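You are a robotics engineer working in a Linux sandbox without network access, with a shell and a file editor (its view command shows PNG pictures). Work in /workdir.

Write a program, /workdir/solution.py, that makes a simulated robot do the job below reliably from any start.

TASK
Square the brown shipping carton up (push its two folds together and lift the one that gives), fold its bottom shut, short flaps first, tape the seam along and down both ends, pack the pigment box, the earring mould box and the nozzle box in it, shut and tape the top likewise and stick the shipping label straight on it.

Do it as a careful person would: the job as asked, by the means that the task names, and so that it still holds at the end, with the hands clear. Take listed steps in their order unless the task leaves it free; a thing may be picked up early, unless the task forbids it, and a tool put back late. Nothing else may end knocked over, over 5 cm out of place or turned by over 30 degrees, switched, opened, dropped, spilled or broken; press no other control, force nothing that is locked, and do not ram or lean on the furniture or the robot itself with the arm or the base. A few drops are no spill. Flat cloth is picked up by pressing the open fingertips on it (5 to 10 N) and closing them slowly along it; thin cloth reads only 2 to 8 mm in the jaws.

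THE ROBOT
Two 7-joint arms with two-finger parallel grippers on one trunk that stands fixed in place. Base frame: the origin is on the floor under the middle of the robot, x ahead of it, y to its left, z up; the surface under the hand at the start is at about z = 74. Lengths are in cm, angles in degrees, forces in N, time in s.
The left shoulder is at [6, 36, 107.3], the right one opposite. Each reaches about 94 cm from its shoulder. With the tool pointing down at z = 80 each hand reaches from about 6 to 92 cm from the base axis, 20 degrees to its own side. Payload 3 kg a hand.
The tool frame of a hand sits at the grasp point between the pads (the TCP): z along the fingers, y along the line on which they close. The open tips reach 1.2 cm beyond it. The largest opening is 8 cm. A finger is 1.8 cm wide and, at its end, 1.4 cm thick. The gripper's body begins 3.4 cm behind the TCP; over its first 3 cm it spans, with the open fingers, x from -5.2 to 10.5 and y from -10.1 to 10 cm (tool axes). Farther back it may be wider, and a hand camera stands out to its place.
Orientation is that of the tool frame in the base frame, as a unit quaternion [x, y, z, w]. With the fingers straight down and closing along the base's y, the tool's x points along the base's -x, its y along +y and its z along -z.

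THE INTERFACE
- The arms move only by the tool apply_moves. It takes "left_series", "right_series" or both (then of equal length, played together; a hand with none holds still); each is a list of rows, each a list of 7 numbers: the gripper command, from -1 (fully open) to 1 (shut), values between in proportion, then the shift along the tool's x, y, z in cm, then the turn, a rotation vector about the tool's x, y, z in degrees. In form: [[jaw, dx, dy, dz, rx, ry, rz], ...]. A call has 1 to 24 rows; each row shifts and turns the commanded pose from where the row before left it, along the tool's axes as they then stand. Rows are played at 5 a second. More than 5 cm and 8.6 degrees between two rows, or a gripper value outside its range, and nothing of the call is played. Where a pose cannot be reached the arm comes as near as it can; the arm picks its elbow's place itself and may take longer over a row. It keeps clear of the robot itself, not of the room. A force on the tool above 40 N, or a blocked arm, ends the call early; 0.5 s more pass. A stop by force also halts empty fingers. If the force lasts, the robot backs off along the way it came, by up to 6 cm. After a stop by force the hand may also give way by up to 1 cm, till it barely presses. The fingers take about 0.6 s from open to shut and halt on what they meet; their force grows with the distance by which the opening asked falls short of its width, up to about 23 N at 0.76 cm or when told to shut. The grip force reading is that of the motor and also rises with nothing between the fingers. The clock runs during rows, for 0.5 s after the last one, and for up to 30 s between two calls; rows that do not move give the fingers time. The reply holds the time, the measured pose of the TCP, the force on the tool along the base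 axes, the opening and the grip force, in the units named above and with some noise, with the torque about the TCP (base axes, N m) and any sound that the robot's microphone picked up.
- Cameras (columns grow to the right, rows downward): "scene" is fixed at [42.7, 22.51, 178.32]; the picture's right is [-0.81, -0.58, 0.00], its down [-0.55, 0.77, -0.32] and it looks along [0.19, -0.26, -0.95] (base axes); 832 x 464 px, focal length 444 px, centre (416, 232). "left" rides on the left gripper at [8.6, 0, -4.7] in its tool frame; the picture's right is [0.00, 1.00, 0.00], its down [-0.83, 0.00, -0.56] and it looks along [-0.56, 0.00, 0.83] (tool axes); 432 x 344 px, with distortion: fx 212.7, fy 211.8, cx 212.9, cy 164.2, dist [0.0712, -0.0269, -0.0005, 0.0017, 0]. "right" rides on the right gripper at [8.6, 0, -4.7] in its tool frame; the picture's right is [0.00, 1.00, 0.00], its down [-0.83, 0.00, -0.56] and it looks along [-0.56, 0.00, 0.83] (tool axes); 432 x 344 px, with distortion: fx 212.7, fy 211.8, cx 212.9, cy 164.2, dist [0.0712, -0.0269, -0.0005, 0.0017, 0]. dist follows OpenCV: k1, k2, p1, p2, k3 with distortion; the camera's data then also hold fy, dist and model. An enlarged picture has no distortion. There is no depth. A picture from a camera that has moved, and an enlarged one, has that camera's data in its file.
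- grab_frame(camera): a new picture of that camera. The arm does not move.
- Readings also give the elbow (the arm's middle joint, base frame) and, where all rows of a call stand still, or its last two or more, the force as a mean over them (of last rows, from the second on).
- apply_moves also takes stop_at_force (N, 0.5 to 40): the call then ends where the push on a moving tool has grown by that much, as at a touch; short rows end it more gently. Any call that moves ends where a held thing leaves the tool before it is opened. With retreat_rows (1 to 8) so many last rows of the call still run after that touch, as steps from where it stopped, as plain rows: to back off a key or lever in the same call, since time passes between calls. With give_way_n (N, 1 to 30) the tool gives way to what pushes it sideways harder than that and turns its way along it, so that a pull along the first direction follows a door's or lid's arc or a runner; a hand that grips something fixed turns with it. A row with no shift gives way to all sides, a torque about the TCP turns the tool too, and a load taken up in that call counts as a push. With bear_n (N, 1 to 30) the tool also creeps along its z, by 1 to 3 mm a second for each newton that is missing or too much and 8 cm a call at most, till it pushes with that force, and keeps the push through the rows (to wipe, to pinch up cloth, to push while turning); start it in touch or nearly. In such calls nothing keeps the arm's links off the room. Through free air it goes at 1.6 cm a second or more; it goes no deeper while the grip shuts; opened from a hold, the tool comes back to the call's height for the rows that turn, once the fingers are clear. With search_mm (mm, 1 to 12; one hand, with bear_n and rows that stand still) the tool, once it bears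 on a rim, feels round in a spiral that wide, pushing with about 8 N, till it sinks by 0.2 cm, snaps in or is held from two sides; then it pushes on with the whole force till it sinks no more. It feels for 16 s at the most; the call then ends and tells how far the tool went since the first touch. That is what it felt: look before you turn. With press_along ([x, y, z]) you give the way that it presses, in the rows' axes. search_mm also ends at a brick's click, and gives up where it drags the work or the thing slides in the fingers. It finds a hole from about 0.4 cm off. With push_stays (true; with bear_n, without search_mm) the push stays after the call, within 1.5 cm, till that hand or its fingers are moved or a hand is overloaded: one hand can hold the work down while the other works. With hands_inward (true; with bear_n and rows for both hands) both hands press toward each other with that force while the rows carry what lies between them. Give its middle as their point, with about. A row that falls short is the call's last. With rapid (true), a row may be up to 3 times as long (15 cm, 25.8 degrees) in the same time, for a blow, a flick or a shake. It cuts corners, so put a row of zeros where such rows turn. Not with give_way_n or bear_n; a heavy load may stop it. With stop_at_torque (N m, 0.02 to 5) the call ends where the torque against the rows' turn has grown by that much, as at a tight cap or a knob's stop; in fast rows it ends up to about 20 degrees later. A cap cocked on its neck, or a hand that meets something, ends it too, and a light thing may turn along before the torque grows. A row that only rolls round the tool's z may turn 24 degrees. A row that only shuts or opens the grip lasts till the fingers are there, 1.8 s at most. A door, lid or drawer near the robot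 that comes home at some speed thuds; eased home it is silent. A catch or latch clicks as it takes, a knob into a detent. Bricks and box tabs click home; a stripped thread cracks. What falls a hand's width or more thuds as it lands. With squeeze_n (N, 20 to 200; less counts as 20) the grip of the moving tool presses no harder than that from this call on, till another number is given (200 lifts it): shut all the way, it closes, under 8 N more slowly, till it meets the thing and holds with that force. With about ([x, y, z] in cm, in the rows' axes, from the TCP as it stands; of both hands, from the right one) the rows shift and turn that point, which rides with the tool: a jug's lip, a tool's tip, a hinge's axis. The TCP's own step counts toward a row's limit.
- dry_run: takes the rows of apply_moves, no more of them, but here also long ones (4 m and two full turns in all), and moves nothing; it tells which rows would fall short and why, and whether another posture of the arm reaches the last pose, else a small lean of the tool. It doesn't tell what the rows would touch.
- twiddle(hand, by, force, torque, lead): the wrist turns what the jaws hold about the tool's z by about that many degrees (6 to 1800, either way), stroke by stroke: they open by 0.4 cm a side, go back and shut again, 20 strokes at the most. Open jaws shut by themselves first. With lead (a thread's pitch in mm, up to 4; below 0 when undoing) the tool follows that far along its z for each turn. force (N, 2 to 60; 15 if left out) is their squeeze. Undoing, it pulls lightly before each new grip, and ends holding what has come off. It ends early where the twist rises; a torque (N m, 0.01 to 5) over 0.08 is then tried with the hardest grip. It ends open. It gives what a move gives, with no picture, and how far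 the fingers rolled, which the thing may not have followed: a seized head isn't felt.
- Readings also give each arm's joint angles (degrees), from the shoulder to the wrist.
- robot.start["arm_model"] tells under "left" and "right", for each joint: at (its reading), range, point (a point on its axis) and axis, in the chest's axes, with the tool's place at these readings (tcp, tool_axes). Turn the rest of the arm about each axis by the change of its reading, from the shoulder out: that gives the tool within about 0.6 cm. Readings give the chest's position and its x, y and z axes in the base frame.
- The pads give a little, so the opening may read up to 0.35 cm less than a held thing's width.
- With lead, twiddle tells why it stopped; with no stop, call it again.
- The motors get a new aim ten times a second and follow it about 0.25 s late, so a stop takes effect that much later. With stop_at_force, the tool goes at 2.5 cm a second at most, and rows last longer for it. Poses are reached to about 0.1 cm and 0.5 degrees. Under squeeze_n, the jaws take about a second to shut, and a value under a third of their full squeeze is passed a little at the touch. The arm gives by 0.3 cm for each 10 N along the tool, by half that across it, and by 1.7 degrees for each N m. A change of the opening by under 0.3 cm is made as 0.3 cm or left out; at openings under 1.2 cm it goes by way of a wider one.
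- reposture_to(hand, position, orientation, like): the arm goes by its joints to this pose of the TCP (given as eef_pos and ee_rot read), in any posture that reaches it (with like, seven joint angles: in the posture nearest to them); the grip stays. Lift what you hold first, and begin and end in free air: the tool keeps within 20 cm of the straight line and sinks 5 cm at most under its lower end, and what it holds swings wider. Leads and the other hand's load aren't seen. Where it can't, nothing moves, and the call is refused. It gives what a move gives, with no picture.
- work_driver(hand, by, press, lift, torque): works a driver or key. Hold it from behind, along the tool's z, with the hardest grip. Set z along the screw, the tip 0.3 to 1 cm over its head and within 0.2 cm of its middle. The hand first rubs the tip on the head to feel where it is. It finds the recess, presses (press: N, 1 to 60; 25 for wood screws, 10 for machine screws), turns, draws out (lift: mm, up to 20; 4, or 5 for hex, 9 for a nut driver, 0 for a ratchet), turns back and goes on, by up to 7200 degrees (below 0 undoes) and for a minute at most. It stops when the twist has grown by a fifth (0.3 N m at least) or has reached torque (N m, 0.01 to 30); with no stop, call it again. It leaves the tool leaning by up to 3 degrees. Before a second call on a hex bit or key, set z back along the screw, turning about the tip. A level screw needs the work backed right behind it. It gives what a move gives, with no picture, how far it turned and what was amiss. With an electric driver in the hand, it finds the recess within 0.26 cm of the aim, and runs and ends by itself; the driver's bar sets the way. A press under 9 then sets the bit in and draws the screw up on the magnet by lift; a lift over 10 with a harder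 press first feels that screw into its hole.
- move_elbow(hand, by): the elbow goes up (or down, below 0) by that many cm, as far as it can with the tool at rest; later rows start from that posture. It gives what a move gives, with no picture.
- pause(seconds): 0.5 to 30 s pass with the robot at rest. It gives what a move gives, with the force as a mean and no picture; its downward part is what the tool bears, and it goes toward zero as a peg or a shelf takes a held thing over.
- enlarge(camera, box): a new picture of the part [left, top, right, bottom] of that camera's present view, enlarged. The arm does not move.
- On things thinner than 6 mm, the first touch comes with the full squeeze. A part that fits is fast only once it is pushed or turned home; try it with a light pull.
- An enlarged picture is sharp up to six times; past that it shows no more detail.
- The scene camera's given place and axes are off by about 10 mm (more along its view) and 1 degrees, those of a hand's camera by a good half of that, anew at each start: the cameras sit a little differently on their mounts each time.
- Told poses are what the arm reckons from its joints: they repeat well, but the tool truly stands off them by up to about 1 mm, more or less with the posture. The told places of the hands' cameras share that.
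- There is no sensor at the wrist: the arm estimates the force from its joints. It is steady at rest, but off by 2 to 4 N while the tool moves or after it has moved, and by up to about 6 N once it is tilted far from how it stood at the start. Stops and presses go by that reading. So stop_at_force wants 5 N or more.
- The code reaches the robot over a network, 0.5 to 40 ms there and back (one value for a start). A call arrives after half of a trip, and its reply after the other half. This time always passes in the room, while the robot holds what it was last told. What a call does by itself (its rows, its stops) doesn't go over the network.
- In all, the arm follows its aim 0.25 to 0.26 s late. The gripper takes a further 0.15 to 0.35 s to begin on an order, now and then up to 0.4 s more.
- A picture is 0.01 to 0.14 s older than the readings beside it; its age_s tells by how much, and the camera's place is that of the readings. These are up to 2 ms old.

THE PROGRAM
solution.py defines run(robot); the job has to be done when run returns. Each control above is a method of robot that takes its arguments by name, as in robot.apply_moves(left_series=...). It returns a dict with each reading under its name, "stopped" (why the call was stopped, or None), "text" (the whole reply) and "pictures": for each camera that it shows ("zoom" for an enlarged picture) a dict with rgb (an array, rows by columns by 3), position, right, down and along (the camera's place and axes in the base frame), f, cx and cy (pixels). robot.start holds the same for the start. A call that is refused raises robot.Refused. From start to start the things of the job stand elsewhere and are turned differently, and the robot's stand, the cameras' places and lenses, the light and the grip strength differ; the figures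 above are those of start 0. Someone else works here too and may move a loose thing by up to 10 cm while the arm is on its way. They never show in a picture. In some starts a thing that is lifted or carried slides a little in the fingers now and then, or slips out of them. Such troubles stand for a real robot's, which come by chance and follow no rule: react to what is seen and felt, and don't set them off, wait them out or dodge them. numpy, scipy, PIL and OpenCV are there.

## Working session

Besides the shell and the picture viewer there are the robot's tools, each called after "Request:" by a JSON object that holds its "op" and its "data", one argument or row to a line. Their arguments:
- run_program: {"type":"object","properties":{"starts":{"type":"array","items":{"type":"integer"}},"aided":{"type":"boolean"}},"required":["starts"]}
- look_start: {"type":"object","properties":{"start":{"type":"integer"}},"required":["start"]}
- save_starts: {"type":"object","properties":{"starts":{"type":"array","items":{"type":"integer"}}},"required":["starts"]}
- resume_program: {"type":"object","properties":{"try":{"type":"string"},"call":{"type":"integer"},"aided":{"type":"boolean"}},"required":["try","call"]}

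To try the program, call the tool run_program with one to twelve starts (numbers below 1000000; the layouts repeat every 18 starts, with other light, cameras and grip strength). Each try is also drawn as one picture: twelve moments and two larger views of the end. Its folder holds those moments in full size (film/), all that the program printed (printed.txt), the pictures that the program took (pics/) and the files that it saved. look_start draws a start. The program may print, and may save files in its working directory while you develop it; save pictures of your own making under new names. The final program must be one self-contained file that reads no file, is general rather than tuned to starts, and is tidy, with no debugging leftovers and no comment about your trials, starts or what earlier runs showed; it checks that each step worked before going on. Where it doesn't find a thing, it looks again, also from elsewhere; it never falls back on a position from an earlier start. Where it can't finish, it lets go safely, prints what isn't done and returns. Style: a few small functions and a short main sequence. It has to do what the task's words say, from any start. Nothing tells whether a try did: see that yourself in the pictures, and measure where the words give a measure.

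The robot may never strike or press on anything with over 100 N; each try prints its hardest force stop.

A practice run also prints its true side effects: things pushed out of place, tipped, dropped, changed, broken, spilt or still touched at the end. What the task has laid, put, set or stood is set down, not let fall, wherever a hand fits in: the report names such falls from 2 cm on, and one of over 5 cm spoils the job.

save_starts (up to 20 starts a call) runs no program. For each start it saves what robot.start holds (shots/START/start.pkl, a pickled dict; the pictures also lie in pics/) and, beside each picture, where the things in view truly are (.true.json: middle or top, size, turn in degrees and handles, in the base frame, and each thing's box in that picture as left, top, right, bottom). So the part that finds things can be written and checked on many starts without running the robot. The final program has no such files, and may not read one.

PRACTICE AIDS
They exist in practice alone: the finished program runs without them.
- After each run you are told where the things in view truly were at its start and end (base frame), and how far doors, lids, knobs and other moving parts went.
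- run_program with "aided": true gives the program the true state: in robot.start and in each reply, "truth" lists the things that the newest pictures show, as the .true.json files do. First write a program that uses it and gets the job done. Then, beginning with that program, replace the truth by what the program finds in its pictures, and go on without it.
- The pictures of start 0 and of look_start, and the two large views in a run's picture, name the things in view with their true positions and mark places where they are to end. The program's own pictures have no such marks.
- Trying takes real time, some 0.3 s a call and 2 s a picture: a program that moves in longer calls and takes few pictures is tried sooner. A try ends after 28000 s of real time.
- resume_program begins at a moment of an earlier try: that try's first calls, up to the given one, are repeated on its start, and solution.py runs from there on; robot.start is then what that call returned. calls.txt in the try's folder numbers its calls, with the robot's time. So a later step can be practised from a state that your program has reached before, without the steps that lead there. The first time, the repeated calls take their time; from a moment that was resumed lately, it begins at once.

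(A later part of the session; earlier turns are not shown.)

View /tmp/a.png

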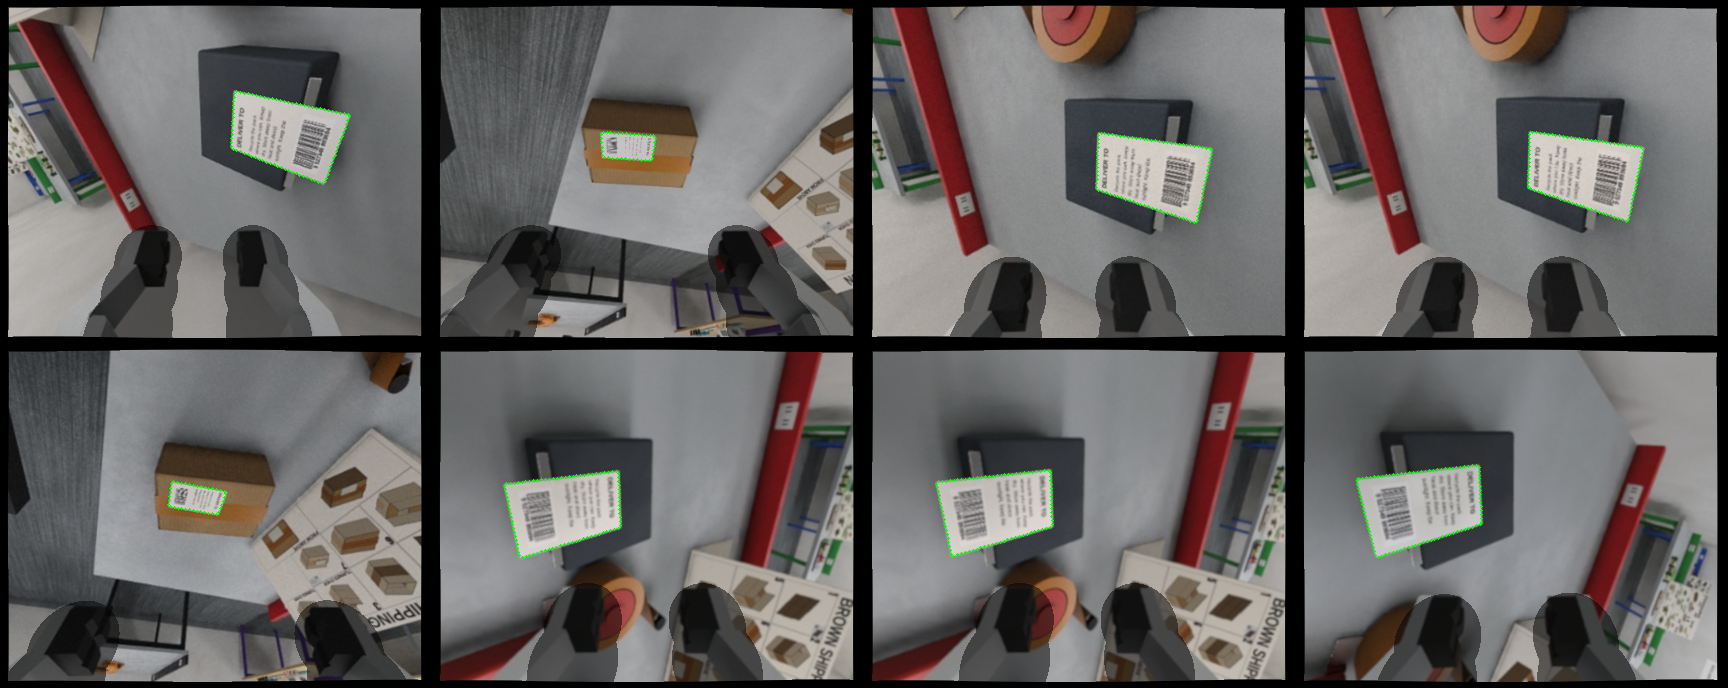

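```bash
cd /workdir; ls src dev; wc -l src/*; cat src/10_geometry* src/20_motion*
```

```text
dev:
W.pkl
arms2.py
c1.py
e1.py
e10.py
e11.py
e12.py
e13.py
e14.py
e15.py
e16.py
e17.py
e18.py
e19.py
e2.py
e20.py
e21.py
e22.py
e23.py
e24.py
e25.py
e3.py
e4.py
e5.py
e6.py
e7.py
e8.py
e9.py
ed.py
f1.py
fake.py
from.sh
g1.py
ghost.py
gunlib.py
hook.py
ikstudy.py
kin.py
l1.py
lay2.py
layouts.py
lays.py
lib.py
log.txt
mk.sh
mont.py
off.py
p1.py
plan.py
s1.py
st2.py
st3.py
st4.py
st5.py
step.py
steps.py
sum.py
t1.py
tc.py
tc2.py
tc3.py
tc4.py
tf.py
tg.py
tg2.py
tk.py
tl.py
tl2.py
tl3.py
tl4.py
tl5.py
tl6.py
tl7.py
tl8.py
tp.py
tq.py
tv.py
tv2.py
tv3.py
tv4.py
tw.py
tw2.py
tw3.py
tw4.py
v1.py
vt.py
wall.py
x1.py

src:
10_geometry.py
20_motion.py
30_vision.py
40_bench.py
50_steps.py
60_tape.py
70_pack.py
90_main.py
mk.sh
  173 src/10_geometry.py
  119 src/20_motion.py
  263 src/30_vision.py
   93 src/40_bench.py
  283 src/50_steps.py
  141 src/60_tape.py
  162 src/70_pack.py
   50 src/90_main.py
    6 src/mk.sh
 1290 total
"""Squares up, folds, tapes, packs and labels a shipping carton with two arms.

Lengths are in cm and angles in degrees. The scene camera tells roughly where things are; the
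hand cameras, calibrated on the flat carton, measure them by fitting models to their outlines.
"""
import contextlib
import itertools
import re
from collections import namedtuple

import cv2
import numpy as np
from scipy.spatial import cKDTree
from scipy.spatial.transform import Rotation

X, Y, Z = np.eye(3)
TABLE = 74.0
HANDS = ('left', 'right')
CAMERAS = (*HANDS, 'scene')
SIDE = {'left': 1, 'right': -1}
SHOULDER = {'left': np.array([6, 36, 107.3]), 'right': np.array([6, -36, 107.3])}
CAMERA = np.array([8.6, 0, -4.7])       # in the tool frame, as are the next two
TIP = np.array([0, 0, 1.2])
TIP_EDGE = np.array([-0.9, 0, 1.2])
REACH = (22.5, 71.2)                    # least and most, from the shoulder to the wrist
SAFE = TABLE + 33                       # hands travel at this height
TRUNK = 27                              # what is seen nearer than this x belongs to the robot
TRIES = 6

LONG, SHORT, FLAP, CARD = 20.0, 14.0, 7.1, 0.36
HALF_WALL = 5.05                        # of a long wall; the short ones are one card lower at each end
FLAT = 2                                # the skew of the flat carton
FLAPS = {'skew': 3, 'right': 4, 'far': 5, 'left': 6, 'near': 7}     # where these angles stand in the carton's place
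UPRIGHT = [0, 0, 0, 130, 0, 50, -45]    # joints, elbow up and tool down
CLAMPING = {'left': [30, 40, 0, 110, 120, 60], 'right': [0, 45, 0, 100, 70, 95]}    # joints, hands facing each other
TIPPING = (245, 335)                    # the hands' roll before and after they tip the carton up
HANDLE = np.array([-4.2, -1.77, 2.9])   # where the tape gun is gripped, in its own frame
ROLLER = np.array([14.15, -5.05, 2.9])
DEEPEST = 7.0                           # a hand's TCP gets no nearer than this to the table inside the carton
LABEL = (9.5, 6)
BOXES = {'pigment box': ('yellow', (9, 4.5, 3.5)), 'earring mould box': ('teal', (8.5, 4.8, 3)),
         'nozzle box': ('red', (7, 4, 2.8))}

Pose = namedtuple('Pose', 'at axes gap')


class Trouble(Exception):
    """A step did not go as planned."""


def require(condition, complaint):
    if not condition:
        raise Trouble(complaint)


# ---------------------------------------------------------------------------------- geometry

def sin(angle):
    return np.sin(np.radians(angle))


def cos(angle):
    return np.cos(np.radians(angle))


def unit(vector):
    return vector / max(np.linalg.norm(vector), 1e-9)


def heading(angle):
    return np.array([cos(angle), sin(angle), 0])


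def bearing(vector):
    return np.degrees(np.arctan2(vector[1], vector[0]))


def turned(vector):
    """The rotation matrix of a rotation vector."""
    return Rotation.from_rotvec(vector, degrees=True).as_matrix()


def turn_of(matrix):
    return Rotation.from_matrix(matrix).as_rotvec(degrees=True)


def frame(z, x):
    z = unit(z)
    x = unit(x - z * (x @ z))
    return np.column_stack([x, np.cross(z, x), z])


def leaning(side, angle=0):
    """Tool axes pointing down, with the camera on the given side and the wrist leaning that way."""
    return frame(-cos(angle) * Z - sin(angle) * side, side)


def touching(point, axes, gap, tip=TIP):
    return Pose(point - axes @ tip, axes, gap)


def shifted(pose, by):
    return pose._replace(at=pose.at + by)


def block(low, high, origin=np.zeros(3), axes=np.eye(3)):
    return origin + np.array(list(itertools.product(*zip(low, high)))) @ np.array(axes)


def disc(x, y, radius, low, high):
    return np.array([[x, y, z] + radius * heading(a) for z in (low, high) for a in range(0, 360, 15)])


def wrist_of(pose):
    return pose.at - 20.7 * pose.axes[:, 2]


def arm_spheres(hand, pose):
    """Centres and radii of spheres round the hand and forearm, and the wrist's distance from the shoulder."""
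    parts = [(0, side * (pose.gap / 2 + 0.7), z, 1.0) for side in (1, -1) for z in (0.3, -1, -2.3)]
    parts += [(0, y, z, 2.5) for y in (-7.8, -4, 0, 4, 7.8) for z in (-5.8, -8.5)]
    parts += [(9, 0, -6.9, 2.5), (5, 0, -9, 2), (-4, 0, -6.4, 2.2)] + [(0, 0, z, 5.2) for z in (-14, -19, -24)]
    parts = np.array(parts)
    wrist = wrist_of(pose) + 8.8 * frame(pose.axes[:, 2], SHOULDER[hand] - wrist_of(pose))[:, 0]
    stretch = np.linalg.norm(SHOULDER[hand] - wrist)
    up, _, back = frame(SHOULDER[hand] - wrist, Z).T
    bend = np.arccos(min(1, (stretch ** 2 + 39.3 ** 2 - 32.7 ** 2) / (2 * 39.3 * stretch)))
    forearm = wrist + np.outer([0, 7, 14, 21, 28], np.cos(bend) * back + np.sin(bend) * up)
    return np.vstack([pose.at + parts[:, :3] @ pose.axes.T, forearm]), np.r_[parts[:, 3], [6] * 5], stretch


def spare_reach(hand, pose):
    stretch = arm_spheres(hand, pose)[2]
    return min(stretch - REACH[0], REACH[1] - stretch)


def raised(hand, pose):
    """The pose lifted to the height of travel, and drawn in where the arm would be stretched there."""
    pose = shifted(pose, Z * max(0, SAFE - pose.at[2]))
    return shifted(pose, unit(SHOULDER[hand] - wrist_of(pose)) * max(0, arm_spheres(hand, pose)[2] + 1.5 - REACH[1]))


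def left_bend(pose):
    """By what angle the left tool points to the left of its arm; a flat tool can't lie in line with the arm."""
    return (bearing(pose.axes[:, 2]) - bearing(wrist_of(pose) - SHOULDER['left']) + 180) % 360 - 180


def attitude(hand, pose):
    """The tool's lean (a rotation vector's x and y), its heading, and how far that is from the wrist's dead zone."""
    lean = unit(np.cross(-Z, pose.axes[:, 2])) * np.degrees(np.arccos(min(1, -pose.axes[2, 2])))
    dead = bearing(wrist_of(pose) - SHOULDER[hand]) - 45 * SIDE[hand]
    twist = (bearing(turned(-lean) @ pose.axes[:, 0]) - dead) % 360
    return lean + Z * (dead + twist), min(twist, 360 - twist)


def point_cloud(solids):
    return cKDTree(np.vstack([np.linspace(a, b, 13) for solid in solids
                              for a, b in itertools.combinations(solid[::max(1, len(solid) // 16)], 2)]))


def margin(cloud, **poses):
    """The least room that these poses (hand=list) leave to the cloud and to the limit of the arm's reach."""
    least = np.inf
    for hand in poses:
        for pose in poses[hand]:
            centres, radii, _ = arm_spheres(hand, pose)
            least = min(least, spare_reach(hand, pose), np.min(cloud.query(centres)[0] - radii))
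    return least


def choose(options, room, enough=1.0):
    """The first option that has enough room, or else the roomiest."""
    return max(options, key=lambda option: min(room(option), enough))

# ------------------------------------------------------------------------------------ motion

def blend(hand, first, last):
    """Tool axes on the way between two poses, never twisting through the wrist's dead zone."""
    turn = turn_of(first.axes.T @ last.axes)
    if max(first.axes[2, 2], last.axes[2, 2]) > -0.6 or np.linalg.norm(turn) < 15:
        return lambda part: first.axes @ turned(part * turn)

    def axes_at(part, start=attitude(hand, first)[0], end=attitude(hand, last)[0]):
        now = start + part * (end - start)
        return turned(now * [1, 1, 0]) @ leaning(heading(now[2]))
    return axes_at


class Arms:
    """Moves the hands through poses in the base frame and keeps the latest readings."""

    def __init__(self, robot):
        self.robot, self.readings, self.sounds = robot, robot.start, []
        self.aim = {hand: self.pose(hand) for hand in HANDS}

    def pose(self, hand):
        axes = Rotation.from_quat(self.readings[hand + '_ee_rot']).as_matrix()
        return Pose(np.array(self.readings[hand + '_eef_pos']), axes, self.readings[hand + '_finger_gap'])

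    def settle(self, *hands):
        """Take the measured pose as the one from which the next rows count."""
        for hand in hands:
            self.aim[hand] = self.pose(hand)._replace(gap=self.aim[hand].gap)

    def note(self, reply):
        self.readings = reply
        for line in re.findall('heard: (.*)', reply['text']):
            self.sounds += re.findall(r'\w+', line)

    def wait(self, seconds):
        self.note(self.robot.pause(seconds=seconds))

    def move(self, step=4.0, hold=0, left=None, right=None, **options):
        """Lead the hands in step through their poses, and rest at the end for so many rows."""
        ways = {hand: [self.aim[hand]] + ([way] if isinstance(way, Pose) else list(way))
                for hand, way in zip(HANDS, (left, right)) if way is not None}
        paths = {hand: [] for hand in ways}
        for i in range(1, max(map(len, ways.values()))):
            legs = {hand: (way[min(i - 1, len(way) - 1)], way[min(i, len(way) - 1)]) for hand, way in ways.items()}
            axes = {hand: blend(hand, a, b) for hand, (a, b) in legs.items()}
            swing = max(np.linalg.norm(turn_of(at(part).T @ at(part + 0.1)))
                        for at in axes.values() for part in (0, 0.45, 0.9)) * 10
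            length = max(np.linalg.norm(b.at - a.at) for a, b in legs.values())
            count = max(1, int(np.ceil(max(length / step, swing / 7.5) - 1e-6)))
            for hand, (a, b) in legs.items():
                paths[hand] += [Pose(a.at + part * (b.at - a.at), axes[hand](part), b.gap)
                                for part in np.arange(1, count + 1) / count]
        paths = {hand: path + path[-1:] * hold for hand, path in paths.items()}
        while any(paths.values()):
            played = self.play({hand: path[:24] for hand, path in paths.items()}, options)
            paths = {hand: path[played:] for hand, path in paths.items()}

    def play(self, paths, options):
        """Send one call; gives the number of rows played, since a row that falls a little short ends it."""
        series = {}
        for hand, path in paths.items():
            series[hand + '_series'] = [
                [float(np.clip(1 - b.gap / 4, -1, 1)), *map(float, a.axes.T @ (b.at - a.at)),
                 *map(float, turn_of(a.axes.T @ b.axes))] for a, b in zip([self.aim[hand]] + path, path)]
        self.note(self.robot.apply_moves(**series, **options))
        stopped = self.readings['stopped']
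        short = dict(re.findall(r'(\w+) hand out of reach\D*(\d+)', self.readings['text']))
        played = min(map(int, short.values()), default=24)
        self.aim.update({hand: path[:played][-1] for hand, path in paths.items()})
        misses = [np.linalg.norm(self.pose(hand).at - self.aim[hand].at) for hand in short]
        self.settle(*(paths if stopped else short))
        require(not stopped, f'a move was stopped: {stopped}')
        require(max(misses, default=0) < 0.95, 'a hand could not get where it had to')
        return played

    def grip(self, hand, gap, **options):
        self.move(**{hand: self.aim[hand]._replace(gap=gap)}, hold=4, **options)
        return self.pose(hand).gap

    def rise(self, *hands):
        low = {hand: raised(hand, self.aim[hand]) for hand in hands if self.aim[hand].at[2] < SAFE - 3}
        if low:
            self.move(**low)

    def travel(self, **goals):
        """Go up, across and down to these poses."""
        self.rise(*goals)
        self.move(hold=1, **{hand: [raised(hand, pose), pose] for hand, pose in goals.items()})
        self.settle(*goals)

    def reposture(self, hand, pose, like):
        """Go by the joints to a pose in free air, in the posture nearest to these angles."""
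        require(self.pose(hand).at[2] > SAFE - 10, f'the {hand} hand does not come free')
        self.note(self.robot.reposture_to(hand=hand, position=pose.at.tolist(), like=like,
                                          orientation=Rotation.from_matrix(pose.axes).as_quat().tolist()))
        self.settle(hand)

    def retire(self, **goals):
        """Travel to poses in free air and take the usual posture there, with the elbow up."""
        for _ in range(8):
            with contextlib.suppress(Trouble, self.robot.Refused):
                self.travel(**goals)
            if all(self.pose(hand).at[2] > SAFE - 10 for hand in goals):
                break
        for hand, pose in goals.items():
            self.reposture(hand, pose, UPRIGHT)


def both(pairs):
    """A list of (left, right) poses as the arguments of Arms.move."""
    return dict(zip(HANDS, map(list, zip(*pairs))))


def viewpoint(target, side, distance, slope):
    """The pose from which a hand's camera looks down at the target from that side."""
    return touching(target + distance * (cos(slope) * side + sin(slope) * Z), leaning(side, 56 - slope), 8, CAMERA)
```

```bash
cd /workdir; cat src/30_vision* src/40_bench*
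```

```text
# ------------------------------------------------------------------------------------ vision

HUES = {'card': (32, 11, 0.24), 'yellow': (48, 11, 0.4), 'teal': (185, 28, 0.3),   # hue, its range, least saturation
        'red': (4, 14, 0.42)}


def grey_of(pixels, guess):
    """The colour of the lighter grey things, such as the table; without a guess, most pixels must be grey."""
    guess = np.median(pixels, 0) if guess is None else guess
    for _ in range(2):
        grey = pixels[(pixels / guess).min(1) > 0.85 * (pixels / guess).max(1)]
        guess = np.percentile(grey, 75, axis=0) if len(grey) > 500 else guess
    return guess


class View:
    """A picture without distortion or colour cast, its camera, and the part that the robot hides."""

    def __init__(self, picture, error, white, spheres):
        self.raw = np.array(picture['position']), np.column_stack([picture[key] for key in ('right', 'down', 'along')])
        self.focal = np.array([picture['f'], picture.get('fy', picture['f'])])
        self.middle = np.array([picture['cx'], picture['cy']])
        self.error, self.tints = error, {}
        lens = np.array([[self.focal[0], 0, self.middle[0]], [0, self.focal[1], self.middle[1]], [0, 0, 1]])
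        image = np.dstack([picture['rgb'] / 255, np.ones(picture['rgb'].shape[:2])]).astype(np.float32)
        image = cv2.undistort(image, lens, np.array(picture.get('dist', np.zeros(5)), float))
        rgb, self.known = image[..., :3], image[..., 3] > 0.99
        rows, columns = np.indices(self.known.shape)
        rays = np.dstack([(columns - self.middle[0]) / self.focal[0], (rows - self.middle[1]) / self.focal[1], rows * 0 + 1])
        rays /= np.linalg.norm(rays, axis=2, keepdims=True)
        for centre, radius in zip(self.local(spheres[0]), spheres[1] + 0.4):
            if np.linalg.norm(centre) > radius + 3:
                self.known &= rays @ centre < np.sqrt(centre @ centre - radius ** 2)
        self.white = grey_of(rgb[self.known & (rgb.min(2) > 0.25) & (rgb.max(2) < 0.98)], white)
        self.rgb = (rgb / self.white).astype(np.float32)

    def eye(self, error=None):
        """The camera's place and axes, given the error of its mount (a shift and a turn)."""
        error = self.error if error is None else error
        return self.raw[0] + self.raw[1] @ error[:3], self.raw[1] @ turned(error[3:])

    def local(self, points, error=None):
        place, axes = self.eye(error)
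        return (points - place) @ axes

    def project(self, points, error=None):
        local = self.local(points, error)
        return local[..., :2] / np.maximum(local[..., 2:], 1) * self.focal + self.middle

    def hide(self, solids, above):
        """Leave out what the parts of these solids over that height cover."""
        covered = np.zeros(self.known.shape, np.uint8)
        for solid in solids:
            if solid[:, 2].max() > above:
                cv2.fillConvexPoly(covered, cv2.convexHull(np.int32(self.project(np.maximum(solid, [-np.inf, -np.inf, above])))), 1)
        self.known &= cv2.dilate(covered, np.ones((5, 5))) == 0

    def sample(self, colour, pixels):
        """How far each of these pixels has the colour (0 to 1), or NaN where that can't be seen."""
        if colour not in self.tints:
            hue, saturation, value = np.moveaxis(cv2.cvtColor(self.rgb, cv2.COLOR_RGB2HSV), 2, 0)
            if colour in HUES:
                middle, span, least = HUES[colour]
                tint = np.clip((saturation * value / (value + 0.05) - least) / 0.16 + 0.5, 0, 1)
                tint *= np.clip((span - abs((hue - middle + 180) % 360 - 180)) / 5, 0, 1)
            elif colour == 'white':
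                tint = 3 * cv2.morphologyEx(value * np.clip(3 - saturation / 0.12, 0, 1), cv2.MORPH_CLOSE, np.ones((9, 9)))
            else:
                tint = -1.3 * np.log(np.clip(value, 0.22, 1))
            self.tints[colour] = np.where(self.known, tint, np.nan).astype(np.float32)
        return cv2.remap(self.tints[colour], pixels.astype(np.float32), None, cv2.INTER_LINEAR,
                         borderMode=cv2.BORDER_CONSTANT, borderValue=np.nan)


class Thing:
    """A model made of convex parts. Its place is x, y and yaw, followed by the angles of its joints."""

    def __init__(self, name, colour, parts, place=(58, 0, 0), other_ways=()):
        self.name, self.colour, self.parts, self.place = name, colour, parts, np.array(place, float)
        self.other_ways = [parts, *other_ways] if other_ways else []

    @property
    def at(self):
        return np.array([*self.place[:2], TABLE])

    @property
    def axes(self):
        return turned(self.place[2] * Z).T

    def solids(self, place=None):
        x, y, yaw, *joints = self.place if place is None else place
        axes = turned(yaw * Z).T
        return [part @ axes + [x, y, TABLE] for part in self.parts(*joints)]


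def outline(shapes):
    """Points on the outline of a union of convex shapes, as weights of their corners, and the normals there."""
    corners, hulls, weights, normals, first = np.vstack(shapes), [], [], [], 0
    for shape in shapes:
        hull = first + cv2.convexHull(shape.astype(np.float32), returnPoints=False)[:, 0]
        first += len(shape)
        sides = corners[np.roll(hull, -1)] - corners[hull]
        outward = np.array([unit(side[::-1] * [1, -1]) for side in sides])
        hulls.append((outward, np.sum(outward * corners[hull], 1)))
        for a, b, side, normal in zip(hull, np.roll(hull, -1), sides, outward):
            count = min(int(np.linalg.norm(side) / 4 + 0.5), 60)
            parts = np.zeros((count, len(corners)))
            parts[:, b] = (np.arange(count) + 0.5) / max(count, 1)
            parts[:, a] = 1 - parts[:, b]
            weights.append(parts)
            normals.append(np.tile(normal, (count, 1)))
    weights, normals = np.vstack(weights), np.vstack(normals)
    beyond = [weights @ corners + away * normals for away in (0.5, 3)]
    free = np.all([np.max(points @ outward.T - limits, 1) > 0 for outward, limits in hulls for points in beyond], 0)
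    return weights[free], normals[free]


def edge_offsets(view, colour, points, normals, reach):
    """How far along each normal the colour ends (NaN where it doesn't), and which points can be seen at all."""
    steps = np.arange(-reach - 2, reach + 3)
    profile = view.sample(colour, points[:, None] + steps[:, None] * normals[:, None])
    drop = np.nan_to_num(profile[:, :-4] + profile[:, 1:-3] - profile[:, 3:-1] - profile[:, 4:]) / 2
    best = np.argmax(np.where(drop > 0.5, drop - 0.4 * abs(steps[2:-2]) / reach, -1), 1)
    around = np.take_along_axis(profile, best[:, None] + np.arange(5), 1)
    level = (around - around[:, 4:]) / np.maximum(around[:, :1] - around[:, 4:], 0.3)
    offsets = steps[best] + np.clip(level, 0, 1).sum(1) - 0.5
    found = np.take_along_axis(drop, best[:, None], 1)[:, 0] > 0.5
    return np.where(found, offsets, np.nan), np.isfinite(profile[:, reach:reach + 5]).all(1)


def fit(views, colour, shapes, start, spread):
    """Adjust parameters until shapes(parameters, view) has the outline seen; gives them and the part that fits."""
    values, spread = np.array(start, float), np.array(spread, float)
    for reach in (18, 14, 10, 7, 4, 3, 3):
        slopes, misses = [np.zeros((0, len(values)))], [np.zeros(0)]
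        for view in views:
            drawn = shapes(values, view)
            corners, (weights, normals) = np.vstack(drawn), outline(drawn)
            if len(weights):
                offsets, visible = edge_offsets(view, colour, weights @ corners, normals, reach)
                moves = [np.vstack(shapes(values + nudge, view)) - corners for nudge in np.diag(spread / 100)]
                slopes.append(100 * np.transpose([np.sum(weights @ move * normals, 1) for move in moves])[visible])
                misses.append(offsets[visible])
        slopes, misses = np.vstack(slopes), np.concatenate(misses)
        quality = np.sum(abs(misses) < 1.5) / max(len(misses), 25)
        slopes, misses = slopes[np.isfinite(misses)], misses[np.isfinite(misses)]
        change = np.zeros(len(values))
        for scale in np.geomspace(reach, max(0.8, reach / 5), 6):
            weighted = slopes.T / (1 + ((misses - slopes @ change) / scale) ** 2) ** 2
            change = np.linalg.solve(weighted @ slopes + 4 * np.eye(len(values)),
                                     weighted @ misses - 4 * (values - start) / spread)
        values = values + change * spread
    return values, quality


def search(thing, views, guess, within, turns):
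    """The place near the guess where the thing's outline best frames its colour."""
    cell, level = 0.5, np.mean(np.vstack(thing.solids())[:, 2])
    half = int((within + 30) / cell)
    steps = cell * np.stack(np.meshgrid(*[np.arange(-half, half + 1)] * 2), -1)
    plane = np.dstack([steps + guess[:2], np.full(steps.shape[:2], level)])
    seen = [np.nan_to_num(view.sample(thing.colour, view.project(plane)), nan=0.2) for view in views]
    pictured = np.any([np.all(abs(view.project(plane) - view.middle) < view.middle - 20, 2) for view in views], 0)
    allowed = pictured & (np.linalg.norm(steps, axis=2) <= within) & (plane[..., 0] > TRUNK)
    best, best_score = guess, 0
    for turn in turns:
        place, scores = guess + turn * np.eye(len(guess))[2], 0
        for view, image in zip(views, seen):
            eye, inside = view.eye()[0], np.zeros((141, 141), np.uint8)
            for solid in thing.solids(place):
                shadow = eye + (solid - eye) * (eye[2] - level) / np.maximum(eye[2] - solid[:, 2:], 1)
                cv2.fillConvexPoly(inside, cv2.convexHull(np.int32((shadow[:, :2] - guess[:2]) / cell + 70.5)), 1)
            ring = cv2.dilate(inside, np.ones((9, 9))) - inside
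            scores += cv2.filter2D(image, -1, inside / inside.sum() - ring / max(ring.sum(), 1)) / len(views)
        scores *= allowed
        if scores.max() > best_score:
            best, best_score = place, scores.max()
            best[:2] += steps[np.unravel_index(scores.argmax(), scores.shape)]
    return best


def best_fit(thing, views, expected=None, within=13, turns=range(-42, 43, 7)):
    """The thing's place, near where it was or is expected, and the part of its outline that fits there."""
    def shapes(place, view):
        return [view.project(solid) for solid in thing.solids(place)]
    starts = [thing.place] if expected is None else [expected, thing.place]
    starts += [search(thing, views, search(thing, views, start, within, turns), 4, (-4, 0, 4)) for start in starts]
    spread = [3, 3, 10] + [15] * (len(thing.place) - 3)
    return max((fit(views, thing.colour, shapes, start, spread) for start in starts), key=lambda pair: pair[1])


def locate(thing, views, **limits):
    """Measure the thing anew, which may have come to lie another way; tells whether it was found."""
    fits = {thing.parts: best_fit(thing, views, **limits)}
    if fits[thing.parts][1] < 0.7:
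        fits.update({parts: best_fit(Thing('', thing.colour, parts, thing.place), views, **limits) for parts in thing.other_ways})
    parts = max(fits, key=lambda parts: fits[parts][1] + 0.1 * (parts is thing.parts))
    if fits[parts][1] > 0.5:
        thing.parts, thing.place = parts, fits[parts][0]
    return fits[parts][1] > 0.5


def mount_errors(carton, views):
    """The error of each camera's mount, from views (camera: list) of the flat carton."""
    first = {view: 3 + 6 * number for number, camera in enumerate(views) for view in views[camera]}

    def shapes(values, view):
        return [view.project(solid, values[first[view]:][:6]) for solid in carton.solids([*values[:3], *carton.place[3:]])]
    values, quality = fit(first, 'card', shapes, np.r_[carton.place[:3], np.zeros(18)], [3, 3, 5] + [1] * 12 + [2] * 6)
    require(quality > 0.85, 'the views of the flat carton disagree')
    carton.place[:3] = values[:3]
    return dict(zip(views, values[3:].reshape(3, 6)))


# -------------------------------------------------------------------------------- the things

def tube(skew, flaps, other_end):
    """The carton's panels about its middle. Flaps (right, far, left, near) stand at 0 and are shut at 90."""
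    ends = np.array([[-1, -1], [1, -1], [1, 1], [-1, 1]]) @ np.array([LONG / 2 * X, SHORT / 2 * heading(skew)])
    panels = []
    for start, end, flap, half in zip(ends, np.roll(ends, -1, 0), flaps, [HALF_WALL, HALF_WALL - CARD] * 2):
        width, along = np.linalg.norm(end - start), unit(end - start)
        out = np.cross(along, Z)
        panels.append(block((0, 0, -half), (width, CARD, half), start, (along, out, Z)))
        for up, angle in ((Z, flap), (-Z, other_end)):
            axes = along, cos(angle) * up - sin(angle) * out, sin(angle) * up + cos(angle) * out
            panels.append(block((0.3, 0, -CARD / 2), (width - 0.3, FLAP, CARD / 2), start + CARD / 2 * out + half * up, axes))
    return panels


def lying_carton(skew):
    """About the middle of the wall that it lies on, with x toward the fold that lifts."""
    middle = [SHORT / 2 * cos(skew), 0, CARD + SHORT / 2 * sin(skew)]
    return [panel @ np.array([X, Z, -Y]) + middle for panel in tube(skew, [0] * 4, 0)]


def carton_on_flaps(skew, *flaps):
    return [panel + (HALF_WALL + 7.05) * Z for panel in tube(skew, flaps, 0)]


def carton_on_bottom(skew, *flaps):
    return [panel + (HALF_WALL + CARD / 2) * Z for panel in tube(skew, flaps, 90)]


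def gun_handle(front):
    section = [(y * wide, z * high) for wide, high in ((1.05, 1.05), (0.65, 1.45)) for y in (1, -1) for z in (1, -1)]
    return np.array([[x, HANDLE[1] + y, HANDLE[2] + z] for x in (-15.15, front) for y, z in section])


def tape_gun():
    """The red handle and hub of the gun, lying on its side with its nose along x."""
    return [gun_handle(-2.2), disc(3.7, 0.88, 3.65, 5.3, 5.5)]


def feeder_top():
    """What shows of the feeder's dark top round the label, which overhangs it toward -x."""
    return [block((x, left, 7.3), (5.25, right, 7.5)) for x, left, right in ((-4.8, 5.9, 3), (-4.8, -3, -5.9), (0.7, 5.9, -5.9))]


def cuboid(length, width, top, bottom=0):
    return lambda: [block((-length / 2, -width / 2, bottom), (length / 2, width / 2, top))]



class Bench:
    """The arms, the things on the table and the ways to look at them."""

    def __init__(self, robot):
        self.robot, self.arms = robot, Arms(robot)
        self.errors, self.whites = {camera: np.zeros(6) for camera in CAMERAS}, {}
        self.gun = Thing('tape gun', 'red', tape_gun)
        self.carton = Thing('carton', 'card', lying_carton, (58, 0, -90, FLAT))
        self.feeder = Thing('label feeder', 'dark', feeder_top, (60, 25, 0))
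        self.boxes = [Thing(name, colour, cuboid(length, width, height), other_ways=[cuboid(length, height, width)])
                      for name, (colour, (length, width, height)) in BOXES.items()]
        self.waiting_gap = {hand: 8 for hand in HANDS}
        self.first_middle = self.gun_home = self.label_grip = None

    def obstacles(self, *solids, but=None):
        """A point cloud of these solids and of the small things on the table."""
        things = [thing for thing in (self.gun, self.feeder, *self.boxes) if thing is not but]
        head = [self.gun.at + part @ self.gun.axes for part in (disc(3.7, 0.9, 5.4, 0, 5.6), block((8, -6.4, 0), (15.4, -1, 5.8)))]
        return point_cloud([*head, *solids, *(solid for thing in things for solid in thing.solids())])

    def view(self, camera, thing, arms=HANDS):
        """A new picture in which to look for the thing, without these arms, the gun or the carton before it."""
        reply = self.robot.grab_frame(camera=camera)
        hidden = [] if thing is self.gun else [([self.gun.solids()[1].mean(0)], [6.5])]
        for hand in arms:
            pose, elbow = self.arms.pose(hand), self.arms.readings[hand + '_elbow']
            centres, radii, _ = arm_spheres(hand, pose)
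            hidden.append((centres[:-5], radii[:-5]))
            if camera != hand:
                hidden += [(np.linspace(elbow, end, 6), [8] * 6) for end in (centres[-5], SHOULDER[hand])]
        view = View(reply['pictures'][camera], self.errors[camera], self.whites.get(camera), [*map(np.concatenate, zip(*hidden))])
        self.whites.setdefault(camera, view.white)
        if thing in self.boxes:
            view.hide(self.carton.solids(), TABLE + 4.5)
        return view

    def look(self, thing, *cameras, **limits):
        return locate(thing, [self.view(camera, thing) for camera in cameras], **limits)

    def confirm(self, thing, *cameras):
        """Measure the thing once more from close by, before it is touched."""
        before = thing.place[:3].copy()
        if not self.look(thing, *cameras):
            self.find(thing)
            raise Trouble(f'the {thing.name} was out of sight')
        require(np.all(abs(thing.place[:3] - before) < [1.5, 1.5, 10]), f'the {thing.name} has moved')

    def parked(self, hand):
        return Pose(np.array([32, 52 * SIDE[hand], 108]), leaning(-X), self.waiting_gap[hand])

    def park(self, *hands):
        away = {hand: self.parked(hand) for hand in hands
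                if np.linalg.norm(self.arms.pose(hand).at - self.parked(hand).at) > 3}
        if away:
            self.arms.retire(**away)

    def lookout(self, hand, target, turn=0):
        """Go to the steepest view of the target within reach, turned that far from the shoulder's side."""
        side, cloud = bearing(SHOULDER[hand] - target), self.obstacles()
        options = [viewpoint(target, heading(side + part * turn), distance, slope)
                   for part, distance, slope in ((1, 37, 58), (1, 40, 51), (0.7, 43, 45), (0.5, 48, 38))]
        self.arms.travel(**{hand: choose(options, lambda pose: margin(cloud, **{hand: [pose]}), 2)})

    def find(self, thing, within=55):
        """Search the table for the thing, with one camera after the other."""
        self.park(*HANDS)
        for camera in ('scene', 'right', 'left'):
            if camera in HANDS:
                self.lookout(camera, thing.at, -50 * SIDE[camera])
            found = self.look(thing, camera, within=within, turns=range(-88, 89, 8))
            self.park(*HANDS)
            if found:
                return
        raise Trouble(f'the {thing.name} is not to be seen')

    def stand_back(self, *hands):
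        """Take the hands to where they see the carton from its sides."""
        middle = self.carton.at + 10 * Z
        sides = {hand: unit((46 - middle[0]) * X + 30 * SIDE[hand] * Y) for hand in hands}
        self.arms.retire(**{hand: viewpoint(middle, side, 44, 45)._replace(gap=self.waiting_gap[hand])
                            for hand, side in sides.items()})

    def watch(self, **flaps):
        """Measure the carton, whose flaps may now stand at these angles; gives the angles seen."""
        expected = self.carton.place.copy()
        expected[[FLAPS[name] for name in flaps]] = list(flaps.values())
        self.stand_back(*HANDS)
        if not self.look(self.carton, *CAMERAS, expected=expected):
            self.carton.place = expected
            self.find(self.carton, 25)
        return [self.carton.place[FLAPS[name]] for name in flaps]
```

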